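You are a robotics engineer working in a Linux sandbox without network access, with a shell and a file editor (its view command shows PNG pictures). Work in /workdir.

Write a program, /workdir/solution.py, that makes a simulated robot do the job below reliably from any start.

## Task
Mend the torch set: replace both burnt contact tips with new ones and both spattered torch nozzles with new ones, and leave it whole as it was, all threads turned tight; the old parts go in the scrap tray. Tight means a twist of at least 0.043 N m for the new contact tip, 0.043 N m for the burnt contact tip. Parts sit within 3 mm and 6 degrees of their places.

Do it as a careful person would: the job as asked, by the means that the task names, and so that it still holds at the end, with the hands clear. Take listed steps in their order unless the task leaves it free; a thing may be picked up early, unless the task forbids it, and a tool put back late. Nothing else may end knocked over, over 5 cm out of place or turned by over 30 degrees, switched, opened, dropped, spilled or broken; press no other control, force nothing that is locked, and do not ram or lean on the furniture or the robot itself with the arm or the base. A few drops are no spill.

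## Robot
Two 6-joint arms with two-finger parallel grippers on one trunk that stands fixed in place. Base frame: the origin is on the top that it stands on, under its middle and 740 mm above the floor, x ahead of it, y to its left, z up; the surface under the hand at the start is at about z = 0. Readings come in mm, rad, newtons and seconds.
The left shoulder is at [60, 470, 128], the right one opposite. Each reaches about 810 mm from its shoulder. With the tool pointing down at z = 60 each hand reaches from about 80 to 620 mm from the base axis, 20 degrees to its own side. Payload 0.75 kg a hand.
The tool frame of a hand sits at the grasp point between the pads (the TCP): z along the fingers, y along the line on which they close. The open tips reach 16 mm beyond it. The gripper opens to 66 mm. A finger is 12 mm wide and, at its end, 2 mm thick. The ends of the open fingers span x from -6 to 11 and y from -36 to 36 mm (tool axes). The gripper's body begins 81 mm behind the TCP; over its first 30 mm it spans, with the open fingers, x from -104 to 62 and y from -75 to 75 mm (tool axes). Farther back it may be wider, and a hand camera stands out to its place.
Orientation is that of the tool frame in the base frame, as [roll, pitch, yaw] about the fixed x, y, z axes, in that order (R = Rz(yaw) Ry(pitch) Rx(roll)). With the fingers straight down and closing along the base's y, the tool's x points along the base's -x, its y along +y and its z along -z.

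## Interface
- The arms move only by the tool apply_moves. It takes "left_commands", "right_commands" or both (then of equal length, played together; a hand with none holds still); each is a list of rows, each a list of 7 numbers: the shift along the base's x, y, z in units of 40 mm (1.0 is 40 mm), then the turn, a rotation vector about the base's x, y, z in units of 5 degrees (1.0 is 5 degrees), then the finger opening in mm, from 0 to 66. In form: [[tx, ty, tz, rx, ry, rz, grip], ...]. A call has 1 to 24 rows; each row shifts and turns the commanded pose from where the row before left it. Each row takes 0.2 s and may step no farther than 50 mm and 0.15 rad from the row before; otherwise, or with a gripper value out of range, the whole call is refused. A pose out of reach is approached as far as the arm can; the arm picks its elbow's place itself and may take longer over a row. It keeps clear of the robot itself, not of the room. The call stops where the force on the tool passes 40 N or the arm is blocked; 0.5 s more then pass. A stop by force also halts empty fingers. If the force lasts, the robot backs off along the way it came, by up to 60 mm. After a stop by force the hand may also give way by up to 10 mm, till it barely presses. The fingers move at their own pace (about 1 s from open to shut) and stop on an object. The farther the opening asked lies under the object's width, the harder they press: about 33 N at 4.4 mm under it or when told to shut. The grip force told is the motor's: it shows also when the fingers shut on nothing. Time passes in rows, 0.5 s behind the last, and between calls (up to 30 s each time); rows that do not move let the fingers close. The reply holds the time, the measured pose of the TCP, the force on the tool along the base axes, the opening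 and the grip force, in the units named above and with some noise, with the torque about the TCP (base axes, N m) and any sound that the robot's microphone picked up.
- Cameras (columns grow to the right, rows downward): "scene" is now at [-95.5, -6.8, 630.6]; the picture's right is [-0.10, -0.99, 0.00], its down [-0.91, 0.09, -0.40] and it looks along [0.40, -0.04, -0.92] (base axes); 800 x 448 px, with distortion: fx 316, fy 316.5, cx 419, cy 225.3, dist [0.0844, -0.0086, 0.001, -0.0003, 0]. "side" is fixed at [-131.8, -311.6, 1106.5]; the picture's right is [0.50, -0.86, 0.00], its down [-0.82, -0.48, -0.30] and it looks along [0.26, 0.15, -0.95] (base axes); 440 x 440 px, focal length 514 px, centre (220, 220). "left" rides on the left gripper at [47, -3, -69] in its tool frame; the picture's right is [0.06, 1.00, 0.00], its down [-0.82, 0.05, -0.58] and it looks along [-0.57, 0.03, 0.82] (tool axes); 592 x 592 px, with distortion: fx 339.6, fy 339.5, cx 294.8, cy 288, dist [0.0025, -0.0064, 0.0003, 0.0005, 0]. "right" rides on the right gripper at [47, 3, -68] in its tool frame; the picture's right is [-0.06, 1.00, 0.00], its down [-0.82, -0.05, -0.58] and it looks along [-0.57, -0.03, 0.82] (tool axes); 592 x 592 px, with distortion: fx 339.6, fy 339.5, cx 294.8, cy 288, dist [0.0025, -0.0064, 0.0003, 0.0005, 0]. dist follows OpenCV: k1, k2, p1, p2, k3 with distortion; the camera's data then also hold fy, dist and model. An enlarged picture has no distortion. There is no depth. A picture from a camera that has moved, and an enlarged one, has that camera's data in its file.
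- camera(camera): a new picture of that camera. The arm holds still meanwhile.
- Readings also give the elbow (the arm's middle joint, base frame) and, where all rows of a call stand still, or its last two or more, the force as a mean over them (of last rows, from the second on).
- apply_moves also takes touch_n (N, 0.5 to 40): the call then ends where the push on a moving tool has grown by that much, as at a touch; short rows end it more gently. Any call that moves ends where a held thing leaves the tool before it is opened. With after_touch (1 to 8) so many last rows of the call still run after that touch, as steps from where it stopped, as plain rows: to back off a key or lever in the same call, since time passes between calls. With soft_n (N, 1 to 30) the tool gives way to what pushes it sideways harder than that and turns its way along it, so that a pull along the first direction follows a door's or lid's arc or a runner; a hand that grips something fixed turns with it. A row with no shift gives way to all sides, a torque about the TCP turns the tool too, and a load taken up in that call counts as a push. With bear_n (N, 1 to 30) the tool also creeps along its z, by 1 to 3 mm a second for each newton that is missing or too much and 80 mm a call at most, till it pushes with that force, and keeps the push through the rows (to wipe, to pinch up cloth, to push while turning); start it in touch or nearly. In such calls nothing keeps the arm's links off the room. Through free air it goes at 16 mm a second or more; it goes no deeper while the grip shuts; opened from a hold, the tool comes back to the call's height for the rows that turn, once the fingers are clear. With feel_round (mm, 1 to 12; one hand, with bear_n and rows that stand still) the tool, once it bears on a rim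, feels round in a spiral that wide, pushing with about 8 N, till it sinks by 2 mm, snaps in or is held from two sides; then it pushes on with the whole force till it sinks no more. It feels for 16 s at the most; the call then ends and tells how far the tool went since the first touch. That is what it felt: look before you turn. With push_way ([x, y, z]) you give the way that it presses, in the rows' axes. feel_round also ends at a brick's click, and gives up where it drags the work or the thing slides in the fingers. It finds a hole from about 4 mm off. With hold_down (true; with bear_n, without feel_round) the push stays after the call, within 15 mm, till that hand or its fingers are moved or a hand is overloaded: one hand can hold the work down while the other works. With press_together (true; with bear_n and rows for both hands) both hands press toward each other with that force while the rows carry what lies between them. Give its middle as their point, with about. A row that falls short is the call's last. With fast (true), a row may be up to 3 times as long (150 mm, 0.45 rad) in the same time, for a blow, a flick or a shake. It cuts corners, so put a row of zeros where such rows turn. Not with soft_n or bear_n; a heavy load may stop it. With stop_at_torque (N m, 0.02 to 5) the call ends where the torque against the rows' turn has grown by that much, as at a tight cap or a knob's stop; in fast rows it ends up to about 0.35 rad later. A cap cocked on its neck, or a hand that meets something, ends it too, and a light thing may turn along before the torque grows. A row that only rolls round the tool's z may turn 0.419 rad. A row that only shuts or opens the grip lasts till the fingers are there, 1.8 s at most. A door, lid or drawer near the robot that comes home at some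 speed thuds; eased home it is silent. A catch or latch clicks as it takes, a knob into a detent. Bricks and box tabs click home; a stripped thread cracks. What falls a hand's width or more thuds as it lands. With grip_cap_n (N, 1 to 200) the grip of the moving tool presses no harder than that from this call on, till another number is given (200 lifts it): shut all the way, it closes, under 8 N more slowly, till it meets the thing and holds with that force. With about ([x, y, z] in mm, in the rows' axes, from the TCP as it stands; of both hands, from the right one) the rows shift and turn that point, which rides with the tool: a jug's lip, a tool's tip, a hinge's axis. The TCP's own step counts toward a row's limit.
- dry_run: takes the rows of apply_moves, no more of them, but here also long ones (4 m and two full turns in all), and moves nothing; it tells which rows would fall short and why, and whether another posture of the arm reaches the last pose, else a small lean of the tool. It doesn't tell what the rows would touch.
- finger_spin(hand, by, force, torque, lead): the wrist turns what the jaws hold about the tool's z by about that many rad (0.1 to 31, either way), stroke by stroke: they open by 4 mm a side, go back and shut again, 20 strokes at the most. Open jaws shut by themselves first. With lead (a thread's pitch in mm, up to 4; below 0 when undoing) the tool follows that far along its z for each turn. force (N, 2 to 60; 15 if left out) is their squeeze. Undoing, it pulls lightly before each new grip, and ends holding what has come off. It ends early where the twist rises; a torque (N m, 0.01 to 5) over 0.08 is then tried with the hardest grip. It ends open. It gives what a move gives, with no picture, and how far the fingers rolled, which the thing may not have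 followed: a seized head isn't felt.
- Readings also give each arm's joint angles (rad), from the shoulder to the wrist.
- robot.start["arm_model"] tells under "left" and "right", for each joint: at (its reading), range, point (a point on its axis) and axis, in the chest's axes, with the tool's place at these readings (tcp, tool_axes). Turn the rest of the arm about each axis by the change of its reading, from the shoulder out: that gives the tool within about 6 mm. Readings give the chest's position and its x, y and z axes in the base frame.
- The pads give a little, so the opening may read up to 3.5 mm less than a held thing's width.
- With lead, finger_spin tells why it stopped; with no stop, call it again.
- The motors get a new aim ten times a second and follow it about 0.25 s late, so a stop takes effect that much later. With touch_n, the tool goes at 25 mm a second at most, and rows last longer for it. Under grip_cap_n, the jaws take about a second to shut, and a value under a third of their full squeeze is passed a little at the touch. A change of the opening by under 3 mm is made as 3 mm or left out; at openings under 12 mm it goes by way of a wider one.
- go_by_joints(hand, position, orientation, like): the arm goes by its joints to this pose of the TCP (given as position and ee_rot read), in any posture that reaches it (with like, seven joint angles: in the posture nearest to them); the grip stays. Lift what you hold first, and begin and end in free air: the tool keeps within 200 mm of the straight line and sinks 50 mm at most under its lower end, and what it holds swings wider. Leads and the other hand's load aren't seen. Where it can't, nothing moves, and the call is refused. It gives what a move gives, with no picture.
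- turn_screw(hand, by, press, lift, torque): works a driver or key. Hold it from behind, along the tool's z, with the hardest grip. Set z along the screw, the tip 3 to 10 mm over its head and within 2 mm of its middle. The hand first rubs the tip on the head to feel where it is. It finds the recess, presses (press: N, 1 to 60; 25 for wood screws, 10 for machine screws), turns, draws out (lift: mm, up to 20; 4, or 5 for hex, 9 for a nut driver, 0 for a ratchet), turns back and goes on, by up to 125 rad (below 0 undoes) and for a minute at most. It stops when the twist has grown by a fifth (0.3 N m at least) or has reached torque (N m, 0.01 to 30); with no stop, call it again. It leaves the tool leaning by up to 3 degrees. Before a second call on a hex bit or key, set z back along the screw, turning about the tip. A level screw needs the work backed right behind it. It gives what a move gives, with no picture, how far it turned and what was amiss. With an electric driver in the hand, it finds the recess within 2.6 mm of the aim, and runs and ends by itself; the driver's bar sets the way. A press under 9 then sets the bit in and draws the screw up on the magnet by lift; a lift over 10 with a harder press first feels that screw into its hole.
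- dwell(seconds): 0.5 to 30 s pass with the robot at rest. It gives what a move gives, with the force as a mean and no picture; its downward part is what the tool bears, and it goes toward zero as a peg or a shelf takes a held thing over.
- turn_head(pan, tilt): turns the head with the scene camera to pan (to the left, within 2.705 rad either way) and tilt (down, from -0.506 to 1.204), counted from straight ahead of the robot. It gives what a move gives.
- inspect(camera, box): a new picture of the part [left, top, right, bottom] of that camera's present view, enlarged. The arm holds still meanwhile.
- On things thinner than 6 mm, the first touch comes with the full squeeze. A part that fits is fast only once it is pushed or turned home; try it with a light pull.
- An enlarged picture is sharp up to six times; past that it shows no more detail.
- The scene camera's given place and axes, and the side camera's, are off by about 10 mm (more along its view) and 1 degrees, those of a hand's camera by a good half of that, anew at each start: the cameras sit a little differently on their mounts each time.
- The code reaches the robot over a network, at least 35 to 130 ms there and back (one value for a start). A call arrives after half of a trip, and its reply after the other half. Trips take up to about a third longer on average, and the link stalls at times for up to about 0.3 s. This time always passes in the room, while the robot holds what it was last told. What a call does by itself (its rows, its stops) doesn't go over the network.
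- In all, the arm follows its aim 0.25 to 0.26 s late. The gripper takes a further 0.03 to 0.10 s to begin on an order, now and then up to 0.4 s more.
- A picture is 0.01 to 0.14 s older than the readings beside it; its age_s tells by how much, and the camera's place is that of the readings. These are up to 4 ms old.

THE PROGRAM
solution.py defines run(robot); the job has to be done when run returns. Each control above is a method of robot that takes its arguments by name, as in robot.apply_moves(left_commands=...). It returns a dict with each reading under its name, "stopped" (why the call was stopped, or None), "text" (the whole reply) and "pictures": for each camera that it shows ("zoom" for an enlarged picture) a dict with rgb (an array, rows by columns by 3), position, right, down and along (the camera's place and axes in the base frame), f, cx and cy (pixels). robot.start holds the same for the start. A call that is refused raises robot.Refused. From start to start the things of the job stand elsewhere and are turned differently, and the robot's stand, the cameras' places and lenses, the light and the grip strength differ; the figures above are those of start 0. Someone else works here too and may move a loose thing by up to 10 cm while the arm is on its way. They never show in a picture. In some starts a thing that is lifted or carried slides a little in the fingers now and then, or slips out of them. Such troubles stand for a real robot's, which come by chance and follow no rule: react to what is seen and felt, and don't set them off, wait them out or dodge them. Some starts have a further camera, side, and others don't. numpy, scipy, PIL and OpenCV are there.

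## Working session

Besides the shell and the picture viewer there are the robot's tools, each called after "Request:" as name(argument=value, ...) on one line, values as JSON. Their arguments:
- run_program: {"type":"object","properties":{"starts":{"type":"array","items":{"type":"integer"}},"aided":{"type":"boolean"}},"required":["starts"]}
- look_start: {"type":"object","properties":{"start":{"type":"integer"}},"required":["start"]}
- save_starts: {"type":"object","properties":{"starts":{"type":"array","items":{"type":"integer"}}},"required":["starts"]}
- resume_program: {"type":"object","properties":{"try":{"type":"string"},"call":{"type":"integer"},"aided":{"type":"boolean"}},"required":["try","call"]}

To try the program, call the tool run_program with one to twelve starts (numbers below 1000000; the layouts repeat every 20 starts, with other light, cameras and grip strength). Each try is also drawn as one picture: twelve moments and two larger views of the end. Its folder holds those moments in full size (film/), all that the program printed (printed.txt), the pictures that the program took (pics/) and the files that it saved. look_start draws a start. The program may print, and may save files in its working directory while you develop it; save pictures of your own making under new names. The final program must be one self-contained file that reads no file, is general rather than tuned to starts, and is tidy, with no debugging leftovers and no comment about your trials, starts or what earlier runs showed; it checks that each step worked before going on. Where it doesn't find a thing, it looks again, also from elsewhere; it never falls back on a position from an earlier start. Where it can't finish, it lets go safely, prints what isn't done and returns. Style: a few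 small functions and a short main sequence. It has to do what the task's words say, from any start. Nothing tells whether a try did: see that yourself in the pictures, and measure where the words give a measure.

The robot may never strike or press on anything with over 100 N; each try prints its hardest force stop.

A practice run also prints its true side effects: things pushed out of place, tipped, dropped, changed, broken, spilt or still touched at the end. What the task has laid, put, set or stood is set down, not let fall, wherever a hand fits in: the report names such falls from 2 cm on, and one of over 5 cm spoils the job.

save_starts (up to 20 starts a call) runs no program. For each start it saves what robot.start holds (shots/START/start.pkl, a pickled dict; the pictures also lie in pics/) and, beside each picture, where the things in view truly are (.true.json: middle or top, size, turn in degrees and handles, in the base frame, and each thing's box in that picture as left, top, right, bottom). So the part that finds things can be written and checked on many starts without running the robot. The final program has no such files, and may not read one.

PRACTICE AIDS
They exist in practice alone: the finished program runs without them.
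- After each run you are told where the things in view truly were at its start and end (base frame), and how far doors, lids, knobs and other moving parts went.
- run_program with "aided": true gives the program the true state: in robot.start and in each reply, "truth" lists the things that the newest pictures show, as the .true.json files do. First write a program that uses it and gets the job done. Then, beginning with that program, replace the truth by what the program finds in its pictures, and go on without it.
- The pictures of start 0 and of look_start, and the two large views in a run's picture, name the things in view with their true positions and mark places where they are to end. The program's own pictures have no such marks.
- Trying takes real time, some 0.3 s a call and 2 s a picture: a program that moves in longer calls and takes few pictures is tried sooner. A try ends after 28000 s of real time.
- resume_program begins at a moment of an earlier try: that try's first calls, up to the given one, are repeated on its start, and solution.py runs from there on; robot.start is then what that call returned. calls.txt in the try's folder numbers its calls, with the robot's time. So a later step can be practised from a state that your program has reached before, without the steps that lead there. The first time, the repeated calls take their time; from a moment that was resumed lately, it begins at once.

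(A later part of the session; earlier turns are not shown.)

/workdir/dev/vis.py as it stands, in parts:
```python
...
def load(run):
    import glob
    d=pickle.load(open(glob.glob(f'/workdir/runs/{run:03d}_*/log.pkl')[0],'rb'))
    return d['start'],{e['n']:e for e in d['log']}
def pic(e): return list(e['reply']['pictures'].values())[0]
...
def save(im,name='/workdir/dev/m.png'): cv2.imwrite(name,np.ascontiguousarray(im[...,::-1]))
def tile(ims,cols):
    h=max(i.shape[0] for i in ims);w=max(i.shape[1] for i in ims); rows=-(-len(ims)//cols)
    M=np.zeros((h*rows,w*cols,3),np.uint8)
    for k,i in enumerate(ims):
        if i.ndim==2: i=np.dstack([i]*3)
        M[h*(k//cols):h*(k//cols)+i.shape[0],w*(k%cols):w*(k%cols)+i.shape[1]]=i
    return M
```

Request:
run_program(starts=[1,2,5,7,12,14,16,19], aided=true)

```text
start 1: the program ran to its end; ended at 79 s after 67 calls; force stops 0; side effects: none; picture: runs/011_start1/film.png
truly, at the start (base frame, mm): new contact tip middle [133.0, -221.0, 5.0], turned 129.0 degrees; new torch nozzle middle [103.0, -16.0, 13.0], turned -114.0 degrees; new contact tip middle [21.0, -317.0, 5.0], turned -45.0 degrees; new torch nozzle middle [274.0, -13.0, 12.0], turned -23.0 degrees; burnt contact tip middle [197.0, 15.0, 149.0], turned -90.0 degrees; burnt contact tip middle [197.0, -135.0, 149.0], turned -90.0 degrees; spattered torch nozzle middle [197.0, 15.0, 135.0], turned -90.0 degrees; spattered torch nozzle middle [197.0, -135.0, 135.0], turned -90.0 degrees; scrap tray top [177.0, 222.0, 4.0], turned -88.0 degrees; tripod work light middle [149.0, 856.0, -40.0], turned 90.0 degrees; scrap tray middle [177.0, 222.0, 15.0], turned -88.0 degrees
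truly, at the end (base frame, mm): new contact tip middle [133.0, -221.0, 5.0], turned 129.0 degrees; new torch nozzle middle [103.0, -16.0, 13.0], turned -114.0 degrees; new contact tip middle [21.0, -317.0, 5.0], turned -45.0 degrees; new torch nozzle middle [274.0, -13.0, 12.0], turned -23.0 degrees; burnt contact tip middle [197.0, 15.0, 149.0], turned -90.0 degrees; burnt contact tip middle [197.0, -135.0, 149.0], turned -90.0 degrees; spattered torch nozzle middle [197.0, 15.0, 135.0], turned -90.0 degrees; spattered torch nozzle middle [197.0, -135.0, 135.0], turned -90.0 degrees; scrap tray top [177.0, 222.0, 4.0], turned -88.0 degrees; tripod work light middle [149.0, 856.0, -40.0], turned 90.0 degrees; scrap tray middle [177.0, 222.0, 15.0], turned -88.0 degrees
.41] [] None
23 24.2 q [1.23 0.07 1.57 0.22 0.83 2.8 ] dq [-2.08  3.52  0.62 -7.01  7.77  0.76] [] None
25 26.3 q [1.01 0.06 1.71 1.17 0.89 1.67] dq [ 3.52  4.72 -1.29 -9.77 -3.02  2.38] [] None
27 27.7 q [ 0.65 -0.25  2.11  1.28  1.28  1.36] dq [  6.57  27.1   -2.68  -9.73 -12.2    3.18] [] None
solution.py:17: UserWarning: Gimbal lock detected. Setting third angle to zero since it is not possible to uniquely determine all angles.
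  if jgo(b,h,p,R,flip): b.cam(h)
29 29.0 q [ 0.54 -0.23  2.26  1.62  1.47  1.11] dq [  3.7    4.84  -2.53 -15.06 -10.18   1.43] [] None
31 32.1 q [ 1.41 -0.56  2.35  1.92 -0.45  1.35] dq [-7.21 21.78  1.61 -5.87 10.45  4.65] [] None
33 34.2 q [ 1.3  -0.4   2.02  2.86 -0.87  0.45] dq [ 5.23 -0.59 15.84 -8.6   0.22  6.89] [] None
35 38.7 q [ 1.12 -0.1   1.38  0.    1.87  1.12] dq [-3.71  1.33 12.95  7.   -3.88 -3.71] [] None
36 40.8 q [-0.05 -0.42  1.6   0.    1.96 -0.05] dq [ 3.58 22.45 -2.64  0.   -3.41  3.58] [] None
37 42.8 q [ 1.01 -0.43  2.19 -0.    1.38 -0.21] dq [-2.48 16.81 -0.49 -2.    3.08  5.25] [] None
42 46.7 q [ 1.01 -0.41  1.74 -0.    1.82 -0.21] dq [-3.48  6.19 15.19  0.   -4.97 -1.75] [] None
43 48.5 q [ 1.28  0.42  1.02 -0.    1.7   0.75] dq [-0.33  4.54 13.54 -2.    6.33 -0.73] [] None
45 50.2 q [ 1.28  0.42  1.02 -0.    1.7  -0.29] dq [-0.33  9.54  6.54 -2.    3.33  9.46] [] None
47 52.1 q [ 1.28  0.42  1.02 -0.    1.7  -1.51] dq [-0.33  9.54  6.54 -2.    3.33  4.2 ] [] None
49 54.1 q [ 1.28  0.42  1.02 -0.    1.7  -2.91] dq [-0.33  9.54  6.54 -2.    1.33  4.46] [] None
51 58.4 q [ 1.28  0.42  1.02 -0.    1.7   1.63] dq [-0.33 11.54  4.54 -2.    3.33 -6.4 ] [] None
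53 60.1 q [ 1.28  0.62  0.38 -0.    2.14  1.28] dq [-0.33  7.05 13.05 -2.   -3.69  2.67] [] None
54 62.2 q [1.31 0.5  0.94 0.13 1.02 2.94] dq [-0.98 45.66 -1.67 -4.52 11.66 -3.7 ] [] None
56 64.1 q [1.14 0.43 1.18 1.01 0.85 1.93] dq [  1.13  45.77  -5.48 -16.37   7.6    9.37] [] None
58 65.8 q [0.92 0.03 1.81 1.32 1.03 1.47] dq [ 3.55 34.63 -2.07 -9.99 -3.33  5.11] [] None
60 67.2 q [0.85 0.02 1.99 1.76 1.19 1.1 ] dq [  3.11  33.45  -4.79 -16.22  -2.48   9.16] [] None
62 70.1 q [ 1.47 -0.15  2.01  1.77 -0.49  1.53] dq [-9.64 27.66  1.66 -1.89 15.06 -5.89] [] None
64 72.2 q [ 1.39 -0.01  1.64  2.79 -0.9   0.56] dq [ 1.4  -0.08 19.9  -3.58  8.05  5.43] [] None
66 76.6 q [ 1.24  0.34  0.78 -0.    2.02  1.24] dq [-1.61  3.91 13.99  2.   -6.49 -3.61] [] None
67 78.8 q [-0.05 -0.42  1.6  -0.    1.96 -0.05] dq [ 5.58 20.45 -2.64 -2.    3.59  7.58] [] None

start 2: the program ran to its end; ended at 77 s after 67 calls; force stops 0; side effects: none; picture: runs/011_start2/film.png
truly, at the start (base frame, mm): new contact tip middle [53.0, -249.0, 5.0], turned 101.0 degrees; new torch nozzle middle [115.0, -84.0, 13.0], turned -107.0 degrees; new contact tip middle [40.0, -73.0, 5.0], turned -140.0 degrees; new torch nozzle middle [24.0, -185.0, 13.0], turned -173.0 degrees; burnt contact tip middle [197.0, 15.0, 149.0], turned -90.0 degrees; burnt contact tip middle [197.0, -135.0, 149.0], turned -90.0 degrees; spattered torch nozzle middle [197.0, 15.0, 135.0], turned -90.0 degrees; spattered torch nozzle middle [197.0, -135.0, 135.0], turned -90.0 degrees; scrap tray top [104.0, 196.0, 4.0], turned -67.0 degrees; tripod work light middle [149.0, 856.0, -40.0], turned 90.0 degrees
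truly, at the end (base frame, mm): new contact tip middle [53.0, -249.0, 5.0], turned 101.0 degrees; new torch nozzle middle [115.0, -84.0, 13.0], turned -107.0 degrees; new contact tip middle [40.0, -73.0, 5.0], turned -140.0 degrees; new torch nozzle middle [24.0, -185.0, 13.0], turned -173.0 degrees; burnt contact tip middle [197.0, 15.0, 149.0], turned -90.0 degrees; burnt contact tip middle [197.0, -135.0, 149.0], turned -90.0 degrees; spattered torch nozzle middle [197.0, 15.0, 135.0], turned -90.0 degrees; spattered torch nozzle middle [197.0, -135.0, 135.0], turned -90.0 degrees; scrap tray top [104.0, 196.0, 4.0], turned -67.0 degrees; tripod work light middle [149.0, 856.0, -40.0], turned 90.0 degrees
] None
23 23.6 q [1.23 0.07 1.57 0.22 0.83 2.8 ] dq [-3.08  3.52 -3.38 -7.01  8.77 -3.24] [] None
25 25.6 q [1.01 0.06 1.71 1.17 0.89 1.67] dq [ 3.52  6.72 -1.29 -6.77 -3.02 -1.62] [] None
27 26.9 q [ 0.65 -0.25  2.11  1.28  1.28  1.36] dq [ 6.57 29.1  -5.68 -9.73 -6.2   4.18] [] None
solution.py:17: UserWarning: Gimbal lock detected. Setting third angle to zero since it is not possible to uniquely determine all angles.
  if jgo(b,h,p,R,flip): b.cam(h)
29 28.2 q [ 0.54 -0.23  2.26  1.62  1.47  1.11] dq [  5.7    7.84  -2.53 -13.06 -11.18   1.43] [] None
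31 31.2 q [ 1.41 -0.56  2.35  1.92 -0.45  1.35] dq [-9.21 19.78 -0.39  6.13 12.45 -7.35] [] None
33 33.1 q [ 1.3  -0.4   2.02  2.86 -0.87  0.45] dq [ 4.23 -0.59 15.84 -8.6   4.22  6.89] [] None
35 37.5 q [ 1.12 -0.1   1.38  0.    1.87  1.12] dq [-3.71  1.33 14.95  3.   -3.88 -3.71] [] None
36 39.6 q [-0.05 -0.42  1.6   0.    1.96 -0.05] dq [ 5.58 20.45 -1.64  2.   -3.41  0.58] [] None
37 41.6 q [ 1.01 -0.43  2.19 -0.    1.38 -0.21] dq [-3.48 -2.19 -3.49  0.    6.08  3.25] [] None
42 45.6 q [ 1.01 -0.41  1.74 -0.    1.82 -0.21] dq [-2.48 -2.81 17.19  0.   -3.97 -1.75] [] None
43 47.3 q [ 1.28  0.42  1.02 -0.    1.7   0.75] dq [-2.33  2.54 16.54  0.    3.33 -7.73] [] None
45 49.0 q [ 1.28  0.42  1.02 -0.    1.7  -0.29] dq [-0.33  9.54  6.54  2.    5.33  2.46] [] None
47 50.8 q [ 1.28  0.42  1.02 -0.    1.7  -1.51] dq [-0.33  9.54  6.54  0.    3.33  6.2 ] [] None
49 52.7 q [ 1.28  0.42  1.02 -0.    1.7  -2.91] dq [-0.33  9.54  6.54 -2.   -0.67  2.46] [] None
51 56.9 q [ 1.28  0.42  1.02 -0.    1.7   1.63] dq [-0.33 11.54  6.54  2.   -1.67 -2.4 ] [] None
53 58.5 q [ 1.28  0.62  0.38 -0.    2.14  1.28] dq [ -2.33 -10.95  42.05   2.   -20.69   6.67] [] None
54 60.5 q [1.31 0.5  0.94 0.13 1.02 2.94] dq [-1.98 49.66  3.33 -2.52  4.66 -5.7 ] [] None
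56 62.4 q [1.14 0.43 1.18 1.01 0.85 1.93] dq [  3.13  48.77  -1.48 -13.37   5.6   11.37] [] None
58 63.9 q [0.92 0.03 1.81 1.32 1.03 1.47] dq [  1.55  37.63  -6.07 -13.99  -5.33   7.11] [] None
60 65.3 q [0.85 0.02 1.99 1.76 1.19 1.1 ] dq [  3.11  35.45  -4.79 -12.22  -2.48   2.16] [] None
62 68.1 q [ 1.47 -0.15  2.01  1.77 -0.49  1.53] dq [-2.64 34.66 10.66  9.11  6.06 -3.89] [] None
64 70.1 q [ 1.39 -0.01  1.64  2.79 -0.9   0.56] dq [ 3.4  -2.08 19.9  -4.58  8.05  7.43] [] None
66 74.4 q [ 1.24  0.34  0.78 -0.    2.02  1.24] dq [-1.61  1.91 14.99  5.   -6.49 -5.61] [] None
67 76.6 q [-0.05 -0.42  1.6  -0.    1.96 -0.05] dq [ 3.58 24.45 -2.64  0.    4.59  2.58] [] None

start 5: the program ran to its end; ended at 77 s after 65 calls; force stops 0; side effects: none; picture: runs/011_start5/film.png
truly, at the start (base frame, mm): new contact tip middle [21.0, -193.0, 5.0], turned 165.0 degrees; new torch nozzle middle [188.0, -84.0, 22.0], turned -75.0 degrees; new contact tip middle [257.0, -277.0, 5.0], turned 17.0 degrees; new torch nozzle middle [59.0, -113.0, 13.0], turned 109.0 degrees; burnt contact tip middle [147.0, 15.0, 149.0], turned -90.0 degrees; burnt contact tip middle [147.0, -135.0, 149.0], turned -90.0 degrees; spattered torch nozzle middle [147.0, 15.0, 135.0], turned -90.0 degrees; spattered torch nozzle middle [147.0, -135.0, 135.0], turned -90.0 degrees; scrap tray top [146.0, 272.0, 4.0], turned -72.0 degrees; scrap tray middle [146.0, 272.0, 15.0], turned -72.0 degrees; tripod work light middle [99.0, 856.0, -40.0], turned 90.0 degrees
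truly, at the end (base frame, mm): new contact tip middle [21.0, -193.0, 5.0], turned 165.0 degrees; new torch nozzle middle [188.0, -84.0, 22.0], turned -75.0 degrees; new contact tip middle [257.0, -277.0, 5.0], turned 17.0 degrees; new torch nozzle middle [59.0, -113.0, 13.0], turned 109.0 degrees; burnt contact tip middle [147.0, 15.0, 149.0], turned -90.0 degrees; burnt contact tip middle [147.0, -135.0, 149.0], turned -90.0 degrees; spattered torch nozzle middle [147.0, 15.0, 135.0], turned -90.0 degrees; spattered torch nozzle middle [147.0, -135.0, 135.0], turned -90.0 degrees; scrap tray top [146.0, 272.0, 4.0], turned -72.0 degrees; scrap tray middle [146.0, 272.0, 15.0], turned -72.0 degrees; tripod work light middle [99.0, 856.0, -40.0], turned 90.0 degrees
q [ 1.29 -0.5  18.81  0.   -5.9   1.29] [] None
23 24.5 q [1.36 0.02 1.63 0.11 0.8  2.97] dq [-1.62  1.34 -1.09 -3.15  9.64 -7.84] [] None
25 26.6 q [ 1.13 -0.01  1.8   1.17  0.78  1.71] dq [  4.87  36.93  -3.09 -16.16   3.39  11.17] [] None
27 28.0 q [ 0.78 -0.38  2.22  1.3   1.16  1.42] dq [  7.77  24.88  -5.71 -11.51  -9.54   5.63] [] None
solution.py:17: UserWarning: Gimbal lock detected. Setting third angle to zero since it is not possible to uniquely determine all angles.
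  if jgo(b,h,p,R,flip): b.cam(h)
29 29.4 q [ 0.66 -0.37  2.39  1.67  1.37  1.12] dq [  4.41  14.7   -4.69 -17.05 -10.02  10.6 ] [] None
31 32.8 q [ 1.68 -0.57  2.35  1.85 -0.71  1.5 ] dq [-7.14 19.34 13.76  7.36  9.66 -9.59] [] None
33 34.7 q [ 1.51 -0.43  2.04  2.71 -0.95  0.7 ] dq [ 4.32 -2.91 19.19 -4.66  8.76  5.81] [] None
35 39.0 q [ 1.27 -0.16  1.44  0.    1.86  1.27] dq [-2.52  2.29 12.78  3.   -0.66 -5.52] [] None
36 41.3 q [-0.05 -0.42  1.6   0.    1.96 -0.05] dq [ 7.58 20.45 -2.64 -2.   -5.41  3.58] [] None
37 43.3 q [ 1.01 -0.43  2.19 -0.    1.38 -0.21] dq [-2.48 19.81 -3.49  0.    5.08  6.25] [] None
42 47.4 q [ 1.01 -0.41  1.74 -0.    1.82 -0.21] dq [-0.48  7.19 15.19  0.   -3.97 -1.75] [] None
43 49.1 q [ 1.38  0.37  1.1  -0.    1.67  0.86] dq [-2.87  2.47 17.37  2.    6.57 -6.27] [] None
45 50.8 q [ 1.38  0.37  1.1  -0.    1.67 -0.19] dq [ 0.13  7.47  8.37 -2.    2.57  8.93] [] None
47 52.6 q [ 1.38  0.37  1.1  -0.    1.67 -1.41] dq [ 0.13  7.47  8.37 -2.    1.57  7.66] [] None
49 54.6 q [ 1.38  0.37  1.1  -0.    1.67 -2.81] dq [ 0.13  9.47  8.37 -2.   -0.43  5.92] [] None
51 58.8 q [ 1.38  0.37  1.1  -0.    1.67  1.73] dq [ 0.13  9.47  8.37  3.   -2.43 -6.93] [] None
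53 60.3 q [ 1.38  0.5   0.59 -0.    2.05  1.38] dq [ 0.13  1.04 20.72  2.   -7.36  2.13] [] None
no ik [ 147. -135.  250.]
54 62.6 q [1.24 0.36 1.29 1.   0.74 1.96] dq [  3.06  43.85   1.74  -2.3    1.4  -12.71] [] None
56 64.2 q [ 1.04 -0.06  1.91  1.34  0.92  1.48] dq [  4.54  35.67  -5.8  -12.38  -5.15   4.83] [] None
58 65.7 q [ 0.98 -0.08  2.1   1.83  1.09  1.05] dq [  1.79  31.14  -2.14 -11.46  -7.77  -1.07] [] None
60 68.6 q [ 1.64 -0.15  2.01  1.77 -0.65  1.59] dq [-2.18 33.99 18.21 -5.77  4.57  8.68] [] None
62 70.5 q [ 1.53 -0.03  1.66  2.7  -0.95  0.73] dq [ 3.41 -0.2  19.84 -5.98  1.67  2.11] [] None
64 74.8 q [ 1.36  0.28  0.89 -0.    1.98  1.36] dq [ 1.8   3.3  14.65  7.   -7.54 -1.2 ] [] None
65 77.2 q [-0.05 -0.42  1.6  -0.    1.96 -0.05] dq [ 2.58 24.45 -6.64  5.    4.59  3.58] [] None

start 7: the program ran to its end; ended at 77 s after 67 calls; force stops 0; side effects: none; picture: runs/011_start7/film.png
truly, at the start (base frame, mm): new contact tip middle [107.0, -135.0, 5.0], turned -86.0 degrees; new torch nozzle middle [40.0, -166.0, 13.0], turned 66.0 degrees; new contact tip middle [31.0, -299.0, 5.0], turned -2.0 degrees; new torch nozzle middle [32.0, -237.0, 13.0], turned -161.0 degrees; burnt contact tip middle [197.0, 65.0, 149.0], turned -90.0 degrees; burnt contact tip middle [197.0, -85.0, 149.0], turned -90.0 degrees; spattered torch nozzle middle [197.0, 65.0, 135.0], turned -90.0 degrees; spattered torch nozzle middle [197.0, -85.0, 135.0], turned -90.0 degrees; scrap tray top [141.0, 252.0, 4.0], turned -80.0 degrees; scrap tray middle [141.0, 252.0, 15.0], turned -80.0 degrees; tripod work light middle [149.0, 906.0, -40.0], turned 90.0 degrees
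truly, at the end (base frame, mm): new contact tip middle [107.0, -135.0, 5.0], turned -86.0 degrees; new torch nozzle middle [40.0, -166.0, 13.0], turned 66.0 degrees; new contact tip middle [31.0, -299.0, 5.0], turned -2.0 degrees; new torch nozzle middle [32.0, -237.0, 13.0], turned -161.0 degrees; burnt contact tip middle [197.0, 65.0, 149.0], turned -90.0 degrees; burnt contact tip middle [197.0, -85.0, 149.0], turned -90.0 degrees; spattered torch nozzle middle [197.0, 65.0, 135.0], turned -90.0 degrees; spattered torch nozzle middle [197.0, -85.0, 135.0], turned -90.0 degrees; scrap tray top [141.0, 252.0, 4.0], turned -80.0 degrees; scrap tray middle [141.0, 252.0, 15.0], turned -80.0 degrees; tripod work light middle [149.0, 906.0, -40.0], turned 90.0 degrees
1.27 0.23 1.35 0.18 0.88 2.86] dq [ -4.08   6.78   2.27   1.14   3.58 -12.37] [] None
25 25.9 q [1.07 0.2  1.52 1.12 0.85 1.76] dq [  3.24  28.07  -0.55 -14.19   2.26   4.39] [] None
27 27.3 q [ 0.78 -0.14  2.    1.31  1.16  1.4 ] dq [  2.81  33.5   -6.78 -11.18  -2.59   2.62] [] None
solution.py:17: UserWarning: Gimbal lock detected. Setting third angle to zero since it is not possible to uniquely determine all angles.
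  if jgo(b,h,p,R,flip): b.cam(h)
29 28.6 q [ 0.69 -0.13  2.16  1.69  1.34  1.1 ] dq [  2.56  23.41  -3.46 -15.05  -7.96   2.89] [] None
31 31.5 q [ 1.44 -0.38  2.22  1.81 -0.47  1.48] dq [-2.51 23.66  0.23  7.18  3.38 -5.48] [] None
33 33.5 q [ 1.35 -0.24  1.88  2.82 -0.87  0.52] dq [ 4.9  -0.69 16.11 -7.13  2.18  9.41] [] None
35 37.9 q [1.18 0.06 1.18 0.   1.9  1.18] dq [-2.59  0.16 16.33  7.   -9.08 -6.59] [] None
36 40.1 q [-0.05 -0.42  1.6   0.    1.96 -0.05] dq [ 2.58 18.45 -1.64  2.   -3.41  3.58] [] None
37 42.1 q [ 1.01 -0.43  2.19 -0.    1.38 -0.21] dq [-7.48 21.81 -5.49 -2.    6.08 -0.75] [] None
42 46.1 q [ 1.01 -0.41  1.74 -0.    1.82 -0.21] dq [ 3.52  7.19 17.19 -2.   -3.97  1.25] [] None
43 47.6 q [ 1.24  0.23  1.31 -0.    1.6   0.72] dq [-1.61  2.28 16.17 -2.    5.96 -4.01] [] None
45 49.3 q [ 1.24  0.23  1.31 -0.    1.6  -0.33] dq [-1.61  8.28 11.17 -2.    1.96  3.19] [] None
47 51.1 q [ 1.24  0.23  1.31 -0.    1.6  -1.55] dq [-1.61  8.28  9.17 -2.    1.96  6.92] [] None
49 53.0 q [ 1.24  0.23  1.31 -0.    1.6  -2.94] dq [-1.61  8.28  7.17  0.    1.96  0.18] [] None
51 57.2 q [ 1.24  0.23  1.31 -0.    1.6   1.59] dq [-0.61  9.28  7.17  0.   -0.04 -3.67] [] None
53 58.5 q [ 1.24  0.3   0.92 -0.    1.92  1.24] dq [  1.39  -2.64  27.54   2.   -14.5    8.39] [] None
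54 60.5 q [1.28 0.3  1.25 0.16 0.91 2.89] dq [-3.34  5.76 -2.02 -3.01  6.58 -0.99] [] None
56 62.4 q [1.09 0.26 1.43 1.1  0.85 1.8 ] dq [  4.14  40.35  -0.22 -10.58   1.45   2.93] [] None
58 63.9 q [ 0.83 -0.09  1.95  1.31  1.12  1.42] dq [ 4.36 32.31 -6.69 -9.87 -2.38 -1.6 ] [] None
60 65.2 q [ 0.74 -0.09  2.12  1.71  1.29  1.1 ] dq [  2.45  25.88  -5.01 -17.18  -2.99   9.91] [] None
62 68.1 q [ 1.45 -0.31  2.16  1.79 -0.47  1.51] dq [-4.46 23.07  1.99  1.43  6.27  2.51] [] None
64 70.1 q [ 1.36 -0.17  1.81  2.81 -0.87  0.54] dq [ 2.49 -0.63 18.49 -1.51  5.32  3.38] [] None
66 74.4 q [ 1.2   0.13  1.09 -0.    1.92  1.2 ] dq [-5.49  4.23 13.33  7.   -2.15 -1.49] [] None
67 76.6 q [-0.05 -0.42  1.6  -0.    1.96 -0.05] dq [ 7.58 18.45 -2.64  0.   -5.41  5.58] [] None

start 12: the program ran to its end; ended at 82 s after 67 calls; force stops 0; side effects: none; picture: runs/011_start12/film.png
truly, at the start (base frame, mm): new contact tip middle [100.0, -97.0, 5.0], turned -87.0 degrees; new torch nozzle middle [39.0, -224.0, 13.0], turned 15.0 degrees; new contact tip middle [247.0, -170.0, 5.0], turned -21.0 degrees; new torch nozzle middle [190.0, -192.0, 20.0], turned 124.0 degrees; burnt contact tip middle [197.0, 65.0, 149.0], turned -90.0 degrees; burnt contact tip middle [197.0, -85.0, 149.0], turned -90.0 degrees; spattered torch nozzle middle [197.0, 65.0, 135.0], turned -90.0 degrees; spattered torch nozzle middle [197.0, -85.0, 135.0], turned -90.0 degrees; scrap tray top [134.0, 229.0, 4.0], turned -64.0 degrees; torch neck leaflet middle [423.0, -50.0, 133.0], turned -84.0 degrees; scrap tray middle [134.0, 229.0, 15.0], turned -64.0 degrees
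truly, at the end (base frame, mm): new contact tip middle [100.0, -97.0, 5.0], turned -87.0 degrees; new torch nozzle middle [39.0, -224.0, 13.0], turned 15.0 degrees; new contact tip middle [247.0, -170.0, 5.0], turned -21.0 degrees; new torch nozzle middle [190.0, -192.0, 20.0], turned 124.0 degrees; burnt contact tip middle [197.0, 65.0, 149.0], turned -90.0 degrees; burnt contact tip middle [197.0, -85.0, 149.0], turned -90.0 degrees; spattered torch nozzle middle [197.0, 65.0, 135.0], turned -90.0 degrees; spattered torch nozzle middle [197.0, -85.0, 135.0], turned -90.0 degrees; scrap tray top [134.0, 229.0, 4.0], turned -64.0 degrees; tripod work light middle [149.0, 906.0, -40.0], turned 90.0 degrees; scrap tray middle [134.0, 229.0, 15.0], turned -64.0 degrees

23 26.0 q [1.27 0.23 1.35 0.18 0.88 2.86] dq [ -2.08   2.78   2.27  -3.86   3.58 -10.37] [] None
25 28.0 q [1.07 0.2  1.52 1.12 0.85 1.76] dq [ 1.24 23.07 -1.55 -3.19  4.26 -0.61] [] None
27 29.7 q [ 0.78 -0.14  2.    1.31  1.16  1.4 ] dq [  4.81  33.5   -4.78 -13.18  -8.59   6.62] [] None
solution.py:17: UserWarning: Gimbal lock detected. Setting third angle to zero since it is not possible to uniquely determine all angles.
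  if jgo(b,h,p,R,flip): b.cam(h)
29 31.1 q [ 0.69 -0.13  2.16  1.69  1.34  1.1 ] dq [  2.56  23.41  -7.46 -17.05  -7.96   9.89] [] None
31 34.2 q [ 1.44 -0.38  2.22  1.81 -0.47  1.48] dq [-1.51 28.66 -1.77  0.18  3.38 -0.48] [] None
33 36.3 q [ 1.35 -0.24  1.88  2.82 -0.87  0.52] dq [ 4.9   0.31 16.11 -9.13  2.18 11.41] [] None
35 40.8 q [1.18 0.06 1.18 0.   1.9  1.18] dq [-2.59  0.16 18.33  7.   -8.08 -7.59] [] None
36 43.0 q [-0.05 -0.42  1.6   0.    1.96 -0.05] dq [ 5.58 22.45 -1.64  0.   -7.41  3.58] [] None
37 45.0 q [ 1.01 -0.43  2.19 -0.    1.38 -0.21] dq [-5.48  5.81 -2.49  2.    3.08  3.25] [] None
42 49.2 q [ 1.01 -0.41  1.74 -0.    1.82 -0.21] dq [-0.48 -0.81 17.19  0.   -4.97 -0.75] [] None
43 50.8 q [ 1.24  0.23  1.31 -0.    1.6   0.72] dq [-1.61 -0.72 21.17  0.    1.96 -4.01] [] None
45 52.6 q [ 1.24  0.23  1.31 -0.    1.6  -0.33] dq [-0.61  6.28 11.17  2.    1.96  7.19] [] None
47 54.5 q [ 1.24  0.23  1.31 -0.    1.6  -1.55] dq [-0.61  8.28  9.17 -3.    1.96  4.92] [] None
49 56.5 q [ 1.24  0.23  1.31 -0.    1.6  -2.94] dq [-0.61  8.28  7.17  2.    1.96  5.18] [] None
51 60.9 q [ 1.24  0.23  1.31 -0.    1.6   1.59] dq [-0.61  8.28  7.17  0.   -1.04 -6.67] [] None
53 62.4 q [ 1.24  0.3   0.92 -0.    1.92  1.24] dq [-0.61  6.36 11.54  2.   -0.5   8.39] [] None
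54 64.5 q [1.28 0.3  1.25 0.16 0.91 2.89] dq [-3.34  7.76 -1.02 -1.01  4.58 -5.99] [] None
56 66.5 q [1.09 0.26 1.43 1.1  0.85 1.8 ] dq [ 2.14 41.35 -2.22 -9.58  5.45  5.93] [] None
58 68.1 q [ 0.83 -0.09  1.95  1.31  1.12  1.42] dq [  4.36  32.31  -6.69 -13.87  -2.38   7.4 ] [] None
60 69.6 q [ 0.74 -0.09  2.12  1.71  1.29  1.1 ] dq [  2.45  25.88  -0.01 -10.18  -4.99  -1.09] [] None
62 72.6 q [ 1.45 -0.31  2.16  1.79 -0.47  1.51] dq [-2.46 27.07 -0.01 -3.57  6.27  7.51] [] None
64 74.8 q [ 1.36 -0.17  1.81  2.81 -0.87  0.54] dq [ 4.49  1.37 14.49 -3.51 -0.68  2.38] [] None
66 79.2 q [ 1.2   0.13  1.09 -0.    1.92  1.2 ] dq [-3.49  4.23 13.33  5.   -3.15 -5.49] [] None
67 81.4 q [-0.05 -0.42  1.6  -0.    1.96 -0.05] dq [ 3.58 22.45 -4.64  0.   -0.41  2.58] [] None

start 14: the program ran to its end; ended at 74 s after 65 calls; force stops 0; side effects: none; picture: runs/011_start14/film.png
truly, at the start (base frame, mm): new contact tip middle [79.0, 23.0, 5.0], turned -30.0 degrees; new torch nozzle middle [183.0, -78.0, 23.0], turned -31.0 degrees; new contact tip middle [18.0, -235.0, 5.0], turned -176.0 degrees; new torch nozzle middle [83.0, -317.0, 27.0], turned 129.0 degrees; burnt contact tip middle [147.0, 15.0, 149.0], turned -90.0 degrees; burnt contact tip middle [147.0, -135.0, 149.0], turned -90.0 degrees; spattered torch nozzle middle [147.0, 15.0, 135.0], turned -90.0 degrees; spattered torch nozzle middle [147.0, -135.0, 135.0], turned -90.0 degrees; scrap tray top [144.0, 269.0, 4.0], turned -70.0 degrees; scrap tray middle [144.0, 269.0, 15.0], turned -70.0 degrees; tripod work light middle [99.0, 856.0, -40.0], turned 90.0 degrees
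truly, at the end (base frame, mm): new contact tip middle [79.0, 23.0, 5.0], turned -30.0 degrees; new torch nozzle middle [183.0, -78.0, 23.0], turned -31.0 degrees; new contact tip middle [18.0, -235.0, 5.0], turned -176.0 degrees; new torch nozzle middle [83.0, -317.0, 27.0], turned 129.0 degrees; burnt contact tip middle [147.0, 15.0, 149.0], turned -90.0 degrees; burnt contact tip middle [147.0, -135.0, 149.0], turned -90.0 degrees; spattered torch nozzle middle [147.0, 15.0, 135.0], turned -90.0 degrees; spattered torch nozzle middle [147.0, -135.0, 135.0], turned -90.0 degrees; scrap tray top [144.0, 269.0, 4.0], turned -70.0 degrees; tripod work light middle [99.0, 856.0, -40.0], turned 90.0 degrees; scrap tray middle [144.0, 269.0, 15.0], turned -70.0 degrees
.81  1.32] dq [ 1.29 -0.5  18.81  3.   -7.9   6.29] [] None
23 23.3 q [1.36 0.02 1.63 0.11 0.8  2.97] dq [-1.62  2.34 -5.09 -6.15 11.64 -4.84] [] None
25 25.3 q [ 1.13 -0.01  1.8   1.17  0.78  1.71] dq [  3.87  34.93  -5.09 -16.16   5.39   9.17] [] None
27 26.6 q [ 0.78 -0.38  2.22  1.3   1.16  1.42] dq [ 5.77 24.88 -3.71 -4.51 -6.54 -2.37] [] None
solution.py:17: UserWarning: Gimbal lock detected. Setting third angle to zero since it is not possible to uniquely determine all angles.
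  if jgo(b,h,p,R,flip): b.cam(h)
29 27.9 q [ 0.66 -0.37  2.39  1.67  1.37  1.12] dq [  3.41  16.7   -4.69 -14.05  -8.02   5.6 ] [] None
31 31.1 q [ 1.68 -0.57  2.35  1.85 -0.71  1.5 ] dq [-5.14 15.34 17.76 -4.64  9.66  0.41] [] None
33 32.9 q [ 1.51 -0.43  2.04  2.71 -0.95  0.7 ] dq [ 4.32 -2.91 17.19 -5.66  3.76  3.81] [] None
35 37.2 q [ 1.27 -0.16  1.44  0.    1.86  1.27] dq [ 1.48  0.29 14.78  2.   -4.66 -0.52] [] None
36 39.4 q [-0.05 -0.42  1.6   0.    1.96 -0.05] dq [ 5.58 18.45 -1.64  0.   -5.41  5.58] [] None
37 41.4 q [ 1.01 -0.43  2.19 -0.    1.38 -0.21] dq [-5.48 18.81 -3.49  2.    5.08  3.25] [] None
42 45.2 q [ 1.01 -0.41  1.74 -0.    1.82 -0.21] dq [-3.48  6.19 19.19  2.   -4.97 -1.75] [] None
43 46.8 q [ 1.38  0.37  1.1  -0.    1.67  0.86] dq [-2.87  4.47 15.37  2.    8.57 -5.27] [] None
45 48.4 q [ 1.38  0.37  1.1  -0.    1.67 -0.19] dq [-0.87  7.47 12.37  0.    1.57  8.93] [] None
47 50.2 q [ 1.38  0.37  1.1  -0.    1.67 -1.41] dq [-0.87  9.47  8.37  0.    2.57  2.66] [] None
49 52.0 q [ 1.38  0.37  1.1  -0.    1.67 -2.81] dq [-0.87  9.47  6.37 -2.    2.57 -1.08] [] None
51 56.2 q [ 1.38  0.37  1.1  -0.    1.67  1.73] dq [ 0.13  9.47  6.37  0.    2.57 -0.93] [] None
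53 57.6 q [ 1.38  0.5   0.59 -0.    2.05  1.38] dq [  0.13   1.04  24.72   3.   -11.36   9.13] [] None
no ik [ 147. -135.  250.]
54 59.9 q [1.24 0.36 1.29 1.   0.74 1.96] dq [  2.06  45.85  -5.26 -12.3    7.4    1.29] [] None
56 61.4 q [ 1.04 -0.06  1.91  1.34  0.92  1.48] dq [ 2.54 33.67 -3.8  -8.38 -5.15  1.83] [] None
58 62.8 q [ 0.98 -0.08  2.1   1.83  1.09  1.05] dq [ 3.79 30.14 -2.14 -9.46 -7.77 -2.07] [] None
60 65.6 q [ 1.64 -0.15  2.01  1.77 -0.65  1.59] dq [-5.18 29.99 13.21 10.23  7.57 -5.32] [] None
62 67.5 q [ 1.53 -0.03  1.66  2.7  -0.95  0.73] dq [ 1.41 -0.2  22.84 -3.98  8.67  7.11] [] None
64 71.7 q [ 1.36  0.28  0.89 -0.    1.98  1.36] dq [ 0.8   2.3  19.65  5.   -7.54 -1.2 ] [] None
65 74.0 q [-0.05 -0.42  1.6  -0.    1.96 -0.05] dq [ 3.58 20.45 -4.64  2.    6.59  2.58] [] None

start 16: the program ran to its end; ended at 78 s after 65 calls; force stops 0; side effects: none; picture: runs/011_start16/film.png
truly, at the start (base frame, mm): new contact tip middle [216.0, -358.0, 5.0], turned -51.0 degrees; new torch nozzle middle [9.0, -96.0, 13.0], turned 101.0 degrees; new contact tip middle [48.0, -82.0, 5.0], turned 136.0 degrees; new torch nozzle middle [115.0, -136.0, 22.0], turned 114.0 degrees; burnt contact tip middle [147.0, 15.0, 149.0], turned -90.0 degrees; burnt contact tip middle [147.0, -135.0, 149.0], turned -90.0 degrees; spattered torch nozzle middle [147.0, 15.0, 135.0], turned -90.0 degrees; spattered torch nozzle middle [147.0, -135.0, 135.0], turned -90.0 degrees; scrap tray top [25.0, 247.0, 4.0], turned -85.0 degrees; torch neck leaflet middle [394.0, -161.0, 133.0], turned -75.0 degrees; tripod work light middle [99.0, 856.0, -40.0], turned 90.0 degrees
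truly, at the end (base frame, mm): new contact tip middle [216.0, -358.0, 5.0], turned -51.0 degrees; new torch nozzle middle [9.0, -96.0, 13.0], turned 101.0 degrees; new contact tip middle [48.0, -82.0, 5.0], turned 136.0 degrees; new torch nozzle middle [115.0, -136.0, 22.0], turned 114.0 degrees; burnt contact tip middle [147.0, 15.0, 149.0], turned -90.0 degrees; burnt contact tip middle [147.0, -135.0, 149.0], turned -90.0 degrees; spattered torch nozzle middle [147.0, 15.0, 135.0], turned -90.0 degrees; spattered torch nozzle middle [147.0, -135.0, 135.0], turned -90.0 degrees; scrap tray top [25.0, 247.0, 4.0], turned -85.0 degrees; tripod work light middle [99.0, 856.0, -40.0], turned 90.0 degrees; torch neck leaflet middle [394.0, -161.0, 133.0], turned -75.0 degrees
71  4.5  11.81  0.   -2.9   2.29] [] None
23 24.6 q [1.36 0.02 1.63 0.11 0.8  2.97] dq [ -3.62   2.34   1.91   2.85   7.64 -14.84] [] None
25 26.8 q [ 1.13 -0.01  1.8   1.17  0.78  1.71] dq [  3.87  36.93  -5.09 -16.16   8.39  13.17] [] None
27 28.2 q [ 0.78 -0.38  2.22  1.3   1.16  1.42] dq [  7.77  22.88  -5.71 -13.51  -7.54   5.63] [] None
solution.py:17: UserWarning: Gimbal lock detected. Setting third angle to zero since it is not possible to uniquely determine all angles.
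  if jgo(b,h,p,R,flip): b.cam(h)
29 29.6 q [ 0.66 -0.37  2.39  1.67  1.37  1.12] dq [  3.41  16.7   -4.69 -14.05  -6.02   5.6 ] [] None
31 32.8 q [ 1.68 -0.57  2.35  1.85 -0.71  1.5 ] dq [-5.14 19.34 12.76  7.36  5.66 -6.59] [] None
33 34.7 q [ 1.51 -0.43  2.04  2.71 -0.95  0.7 ] dq [ 7.32  1.09 12.19 -7.66 -2.24 10.81] [] None
35 39.2 q [ 1.27 -0.16  1.44  0.    1.86  1.27] dq [-2.52  2.29 10.78  7.   -0.66 -2.52] [] None
36 41.5 q [-0.05 -0.42  1.6   0.    1.96 -0.05] dq [ 3.58 20.45 -1.64  2.   -1.41  0.58] [] None
37 43.5 q [ 1.01 -0.43  2.19 -0.    1.38 -0.21] dq [-9.48 16.81 -2.49  2.    5.08 -5.75] [] None
42 47.7 q [ 1.01 -0.41  1.74 -0.    1.82 -0.21] dq [-3.48  2.19 17.19  2.   -3.97 -5.75] [] None
43 49.4 q [ 1.38  0.37  1.1  -0.    1.67  0.86] dq [-0.87  2.47 17.37  2.    4.57 -5.27] [] None
45 51.1 q [ 1.38  0.37  1.1  -0.    1.67 -0.19] dq [-0.87  6.47 10.37  2.    2.57  6.93] [] None
47 53.0 q [ 1.38  0.37  1.1  -0.    1.67 -1.41] dq [-0.87  7.47  8.37 -2.    2.57  7.66] [] None
49 54.9 q [ 1.38  0.37  1.1  -0.    1.67 -2.81] dq [-0.87  7.47  8.37  0.    1.57  5.92] [] None
51 59.2 q [ 1.38  0.37  1.1  -0.    1.67  1.73] dq [ 0.13  7.47  8.37  0.   -0.43 -4.93] [] None
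53 60.7 q [ 1.38  0.5   0.59 -0.    2.05  1.38] dq [-0.87  9.04  6.72  2.    2.64  2.13] [] None
no ik [ 147. -135.  250.]
54 63.0 q [1.24 0.36 1.29 1.   0.74 1.96] dq [  2.06  45.85  -3.26 -14.3    6.4    4.29] [] None
56 64.6 q [ 1.04 -0.06  1.91  1.34  0.92  1.48] dq [  4.54  35.67  -5.8  -10.38  -7.15   4.83] [] None
58 66.1 q [ 0.98 -0.08  2.1   1.83  1.09  1.05] dq [  3.79  30.14  -2.14 -15.46  -7.77   5.93] [] None
60 69.0 q [ 1.64 -0.15  2.01  1.77 -0.65  1.59] dq [-2.18 31.99 17.21 -3.77  5.57  8.68] [] None
62 71.0 q [ 1.53 -0.03  1.66  2.7  -0.95  0.73] dq [ 3.41 -0.2  19.84 -5.98  7.67  3.11] [] None
64 75.2 q [ 1.36  0.28  0.89 -0.    1.98  1.36] dq [ 1.8   3.3  12.65  5.   -3.54 -5.2 ] [] None
65 77.6 q [-0.05 -0.42  1.6  -0.    1.96 -0.05] dq [ 3.58 22.45 -6.64 -2.    6.59  0.58] [] None

start 19: the program ran to its end; ended at 76 s after 65 calls; force stops 0; side effects: none; picture: runs/011_start19/film.png
truly, at the start (base frame, mm): new contact tip middle [206.0, -350.0, 5.0], turned 17.0 degrees; new torch nozzle middle [142.0, -58.0, 23.0], turned -50.0 degrees; new contact tip middle [165.0, -197.0, 5.0], turned -91.0 degrees; new torch nozzle middle [122.0, -170.0, 23.0], turned -2.0 degrees; burnt contact tip middle [147.0, 15.0, 149.0], turned -90.0 degrees; burnt contact tip middle [147.0, -135.0, 149.0], turned -90.0 degrees; spattered torch nozzle middle [147.0, 15.0, 135.0], turned -90.0 degrees; spattered torch nozzle middle [147.0, -135.0, 135.0], turned -90.0 degrees; scrap tray top [106.0, 256.0, 4.0], turned -79.0 degrees; scrap tray middle [106.0, 256.0, 15.0], turned -79.0 degrees; tripod work light middle [99.0, 856.0, -40.0], turned 90.0 degrees
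truly, at the end (base frame, mm): new contact tip middle [206.0, -350.0, 5.0], turned 17.0 degrees; new torch nozzle middle [142.0, -58.0, 23.0], turned -50.0 degrees; new contact tip middle [165.0, -197.0, 5.0], turned -91.0 degrees; new torch nozzle middle [122.0, -170.0, 23.0], turned -2.0 degrees; burnt contact tip middle [147.0, 15.0, 149.0], turned -90.0 degrees; burnt contact tip middle [147.0, -135.0, 149.0], turned -90.0 degrees; spattered torch nozzle middle [147.0, 15.0, 135.0], turned -90.0 degrees; spattered torch nozzle middle [147.0, -135.0, 135.0], turned -90.0 degrees; scrap tray top [106.0, 256.0, 4.0], turned -79.0 degrees; tripod work light middle [99.0, 856.0, -40.0], turned 90.0 degrees; scrap tray middle [106.0, 256.0, 15.0], turned -79.0 degrees
.81  1.32] dq [-0.71 -0.5  20.81  2.   -9.9   4.29] [] None
23 24.1 q [1.36 0.02 1.63 0.11 0.8  2.97] dq [-3.62  1.34 -1.09  0.85  7.64 -7.84] [] None
25 26.2 q [ 1.13 -0.01  1.8   1.17  0.78  1.71] dq [ 3.87 32.93 -2.09 -9.16  3.39  2.17] [] None
27 27.6 q [ 0.78 -0.38  2.22  1.3   1.16  1.42] dq [  5.77  26.88  -7.71 -11.51  -4.54   4.63] [] None
solution.py:17: UserWarning: Gimbal lock detected. Setting third angle to zero since it is not possible to uniquely determine all angles.
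  if jgo(b,h,p,R,flip): b.cam(h)
29 28.9 q [ 0.66 -0.37  2.39  1.67  1.37  1.12] dq [  3.41  16.7   -4.69 -12.05  -5.02  -0.4 ] [] None
31 32.2 q [ 1.68 -0.57  2.35  1.85 -0.71  1.5 ] dq [-3.14 19.34 13.76  7.36  2.66 -4.59] [] None
33 34.0 q [ 1.51 -0.43  2.04  2.71 -0.95  0.7 ] dq [ 2.32 -3.91 19.19  1.34  6.76  0.81] [] None
35 38.4 q [ 1.27 -0.16  1.44  0.    1.86  1.27] dq [-0.52  0.29 14.78  7.   -2.66 -7.52] [] None
36 40.7 q [-0.05 -0.42  1.6   0.    1.96 -0.05] dq [ 3.58 20.45 -1.64  2.   -1.41  5.58] [] None
37 42.7 q [ 1.01 -0.43  2.19 -0.    1.38 -0.21] dq [-5.48 19.81 -2.49  0.    6.08  3.25] [] None
42 46.7 q [ 1.01 -0.41  1.74 -0.    1.82 -0.21] dq [-5.48  7.19 12.19  0.   -3.97 -1.75] [] None
43 48.3 q [ 1.38  0.37  1.1  -0.    1.67  0.86] dq [-4.87  2.47 13.37  3.    4.57 -8.27] [] None
45 50.0 q [ 1.38  0.37  1.1  -0.    1.67 -0.19] dq [-0.87  7.47  8.37  0.    4.57  3.93] [] None
47 51.9 q [ 1.38  0.37  1.1  -0.    1.67 -1.41] dq [-0.87  7.47  6.37  0.    4.57  3.66] [] None
49 53.8 q [ 1.38  0.37  1.1  -0.    1.67 -2.81] dq [-0.87  7.47  6.37  0.    1.57  6.92] [] None
51 58.0 q [ 1.38  0.37  1.1  -0.    1.67  1.73] dq [ 0.13  9.47  8.37  2.   -2.43 -7.93] [] None
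53 59.5 q [ 1.38  0.5   0.59 -0.    2.05  1.38] dq [-0.87  8.04  6.72  3.    0.64  7.13] [] None
no ik [ 147. -135.  250.]
54 61.8 q [1.24 0.36 1.29 1.   0.74 1.96] dq [  2.06  47.85  -1.26  -7.3    6.4  -10.71] [] None
56 63.4 q [ 1.04 -0.06  1.91  1.34  0.92  1.48] dq [  2.54  35.67  -3.8  -14.38  -1.15   8.83] [] None
58 64.9 q [ 0.98 -0.08  2.1   1.83  1.09  1.05] dq [ 1.79 31.14  0.86 -8.46 -5.77  0.93] [] None
60 67.8 q [ 1.64 -0.15  2.01  1.77 -0.65  1.59] dq [-4.18 31.99 15.21 -1.77  5.57 -2.32] [] None
62 69.7 q [ 1.53 -0.03  1.66  2.7  -0.95  0.73] dq [ 3.41  3.8  12.84 -5.98  0.67  9.11] [] None
64 74.0 q [ 1.36  0.28  0.89 -0.    1.98  1.36] dq [ 1.8   3.3  12.65  5.   -7.54 -6.2 ] [] None
65 76.4 q [-0.05 -0.42  1.6  -0.    1.96 -0.05] dq [ 2.58 22.45 -2.64  0.    4.59 -1.42] [] None
```

```bash
ls /workdir/runs
```

```text
002_start0
003_start0
004_start0
005_start0
006_start0
007_start0
008_start0
009_start0
010_start0
011_start1
011_start12
011_start14
011_start16
011_start19
011_start2
011_start5
011_start7
```

```bash
cd /workdir; cat >> dev/vis.py <<'E'
def loads(run,start):
    d=pickle.load(open(f'/workdir/runs/{run:03d}_start{start}/log.pkl','rb'))
    return d['start'],{e['n']:e for e in d['log']}
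def shots(log,cam=None):
    return [e for e in log.values() if e['name']=='camera' and (cam is None or e['args']['camera']==cam)]
E
python3 - <<'E'
import sys; sys.path.insert(0,'dev')
from vis import *
ims=[]
for s in (1,2,5,7,12,14,16,19):
    st,L=loads(11,s)
    r=shots(L,'right'); l=shots(L,'left')
    for e in (r[1],r[3],r[9],l[8]): ims.append(cv2.resize(pic(e)['rgb'],None,fx=.31,fy=.31,interpolation=cv2.INTER_AREA))
save(tile(ims,8))
st,L=loads(11,1); print({k:(v if k!='rgb' else v.shape) for k,v in pic(L[5]).items()}); print({k:(v if k!='rgb' else v.shape) for k,v in pic(L[7]).items()})
E
```

```text
{'position': array([-98.5,   0.1, 628.2]), 'right': array([ 0., -1.,  0.]), 'down': array([-0.93, -0.  , -0.36]), 'along': array([ 0.36,  0.  , -0.93]), 'f': 744.7, 'cx': 225.3, 'cy': 218.9, 'age_s': 0.071, 'rgb': (448, 800, 3)}
{'position': array([ 162.5, -321.9,  234.9]), 'right': array([-0.91,  0.4 , -0.  ]), 'down': array([0.34, 0.76, 0.55]), 'along': array([ 0.22,  0.51, -0.83]), 'f': 339.6, 'cx': 294.8, 'cy': 288.0, 'fy': 339.5, 'dist': array([ 0.  , -0.01,  0.  ,  0.  ,  0.  ]), 'model': 'radial', 'age_s': 0.09, 'rgb': (592, 592, 3)}
```

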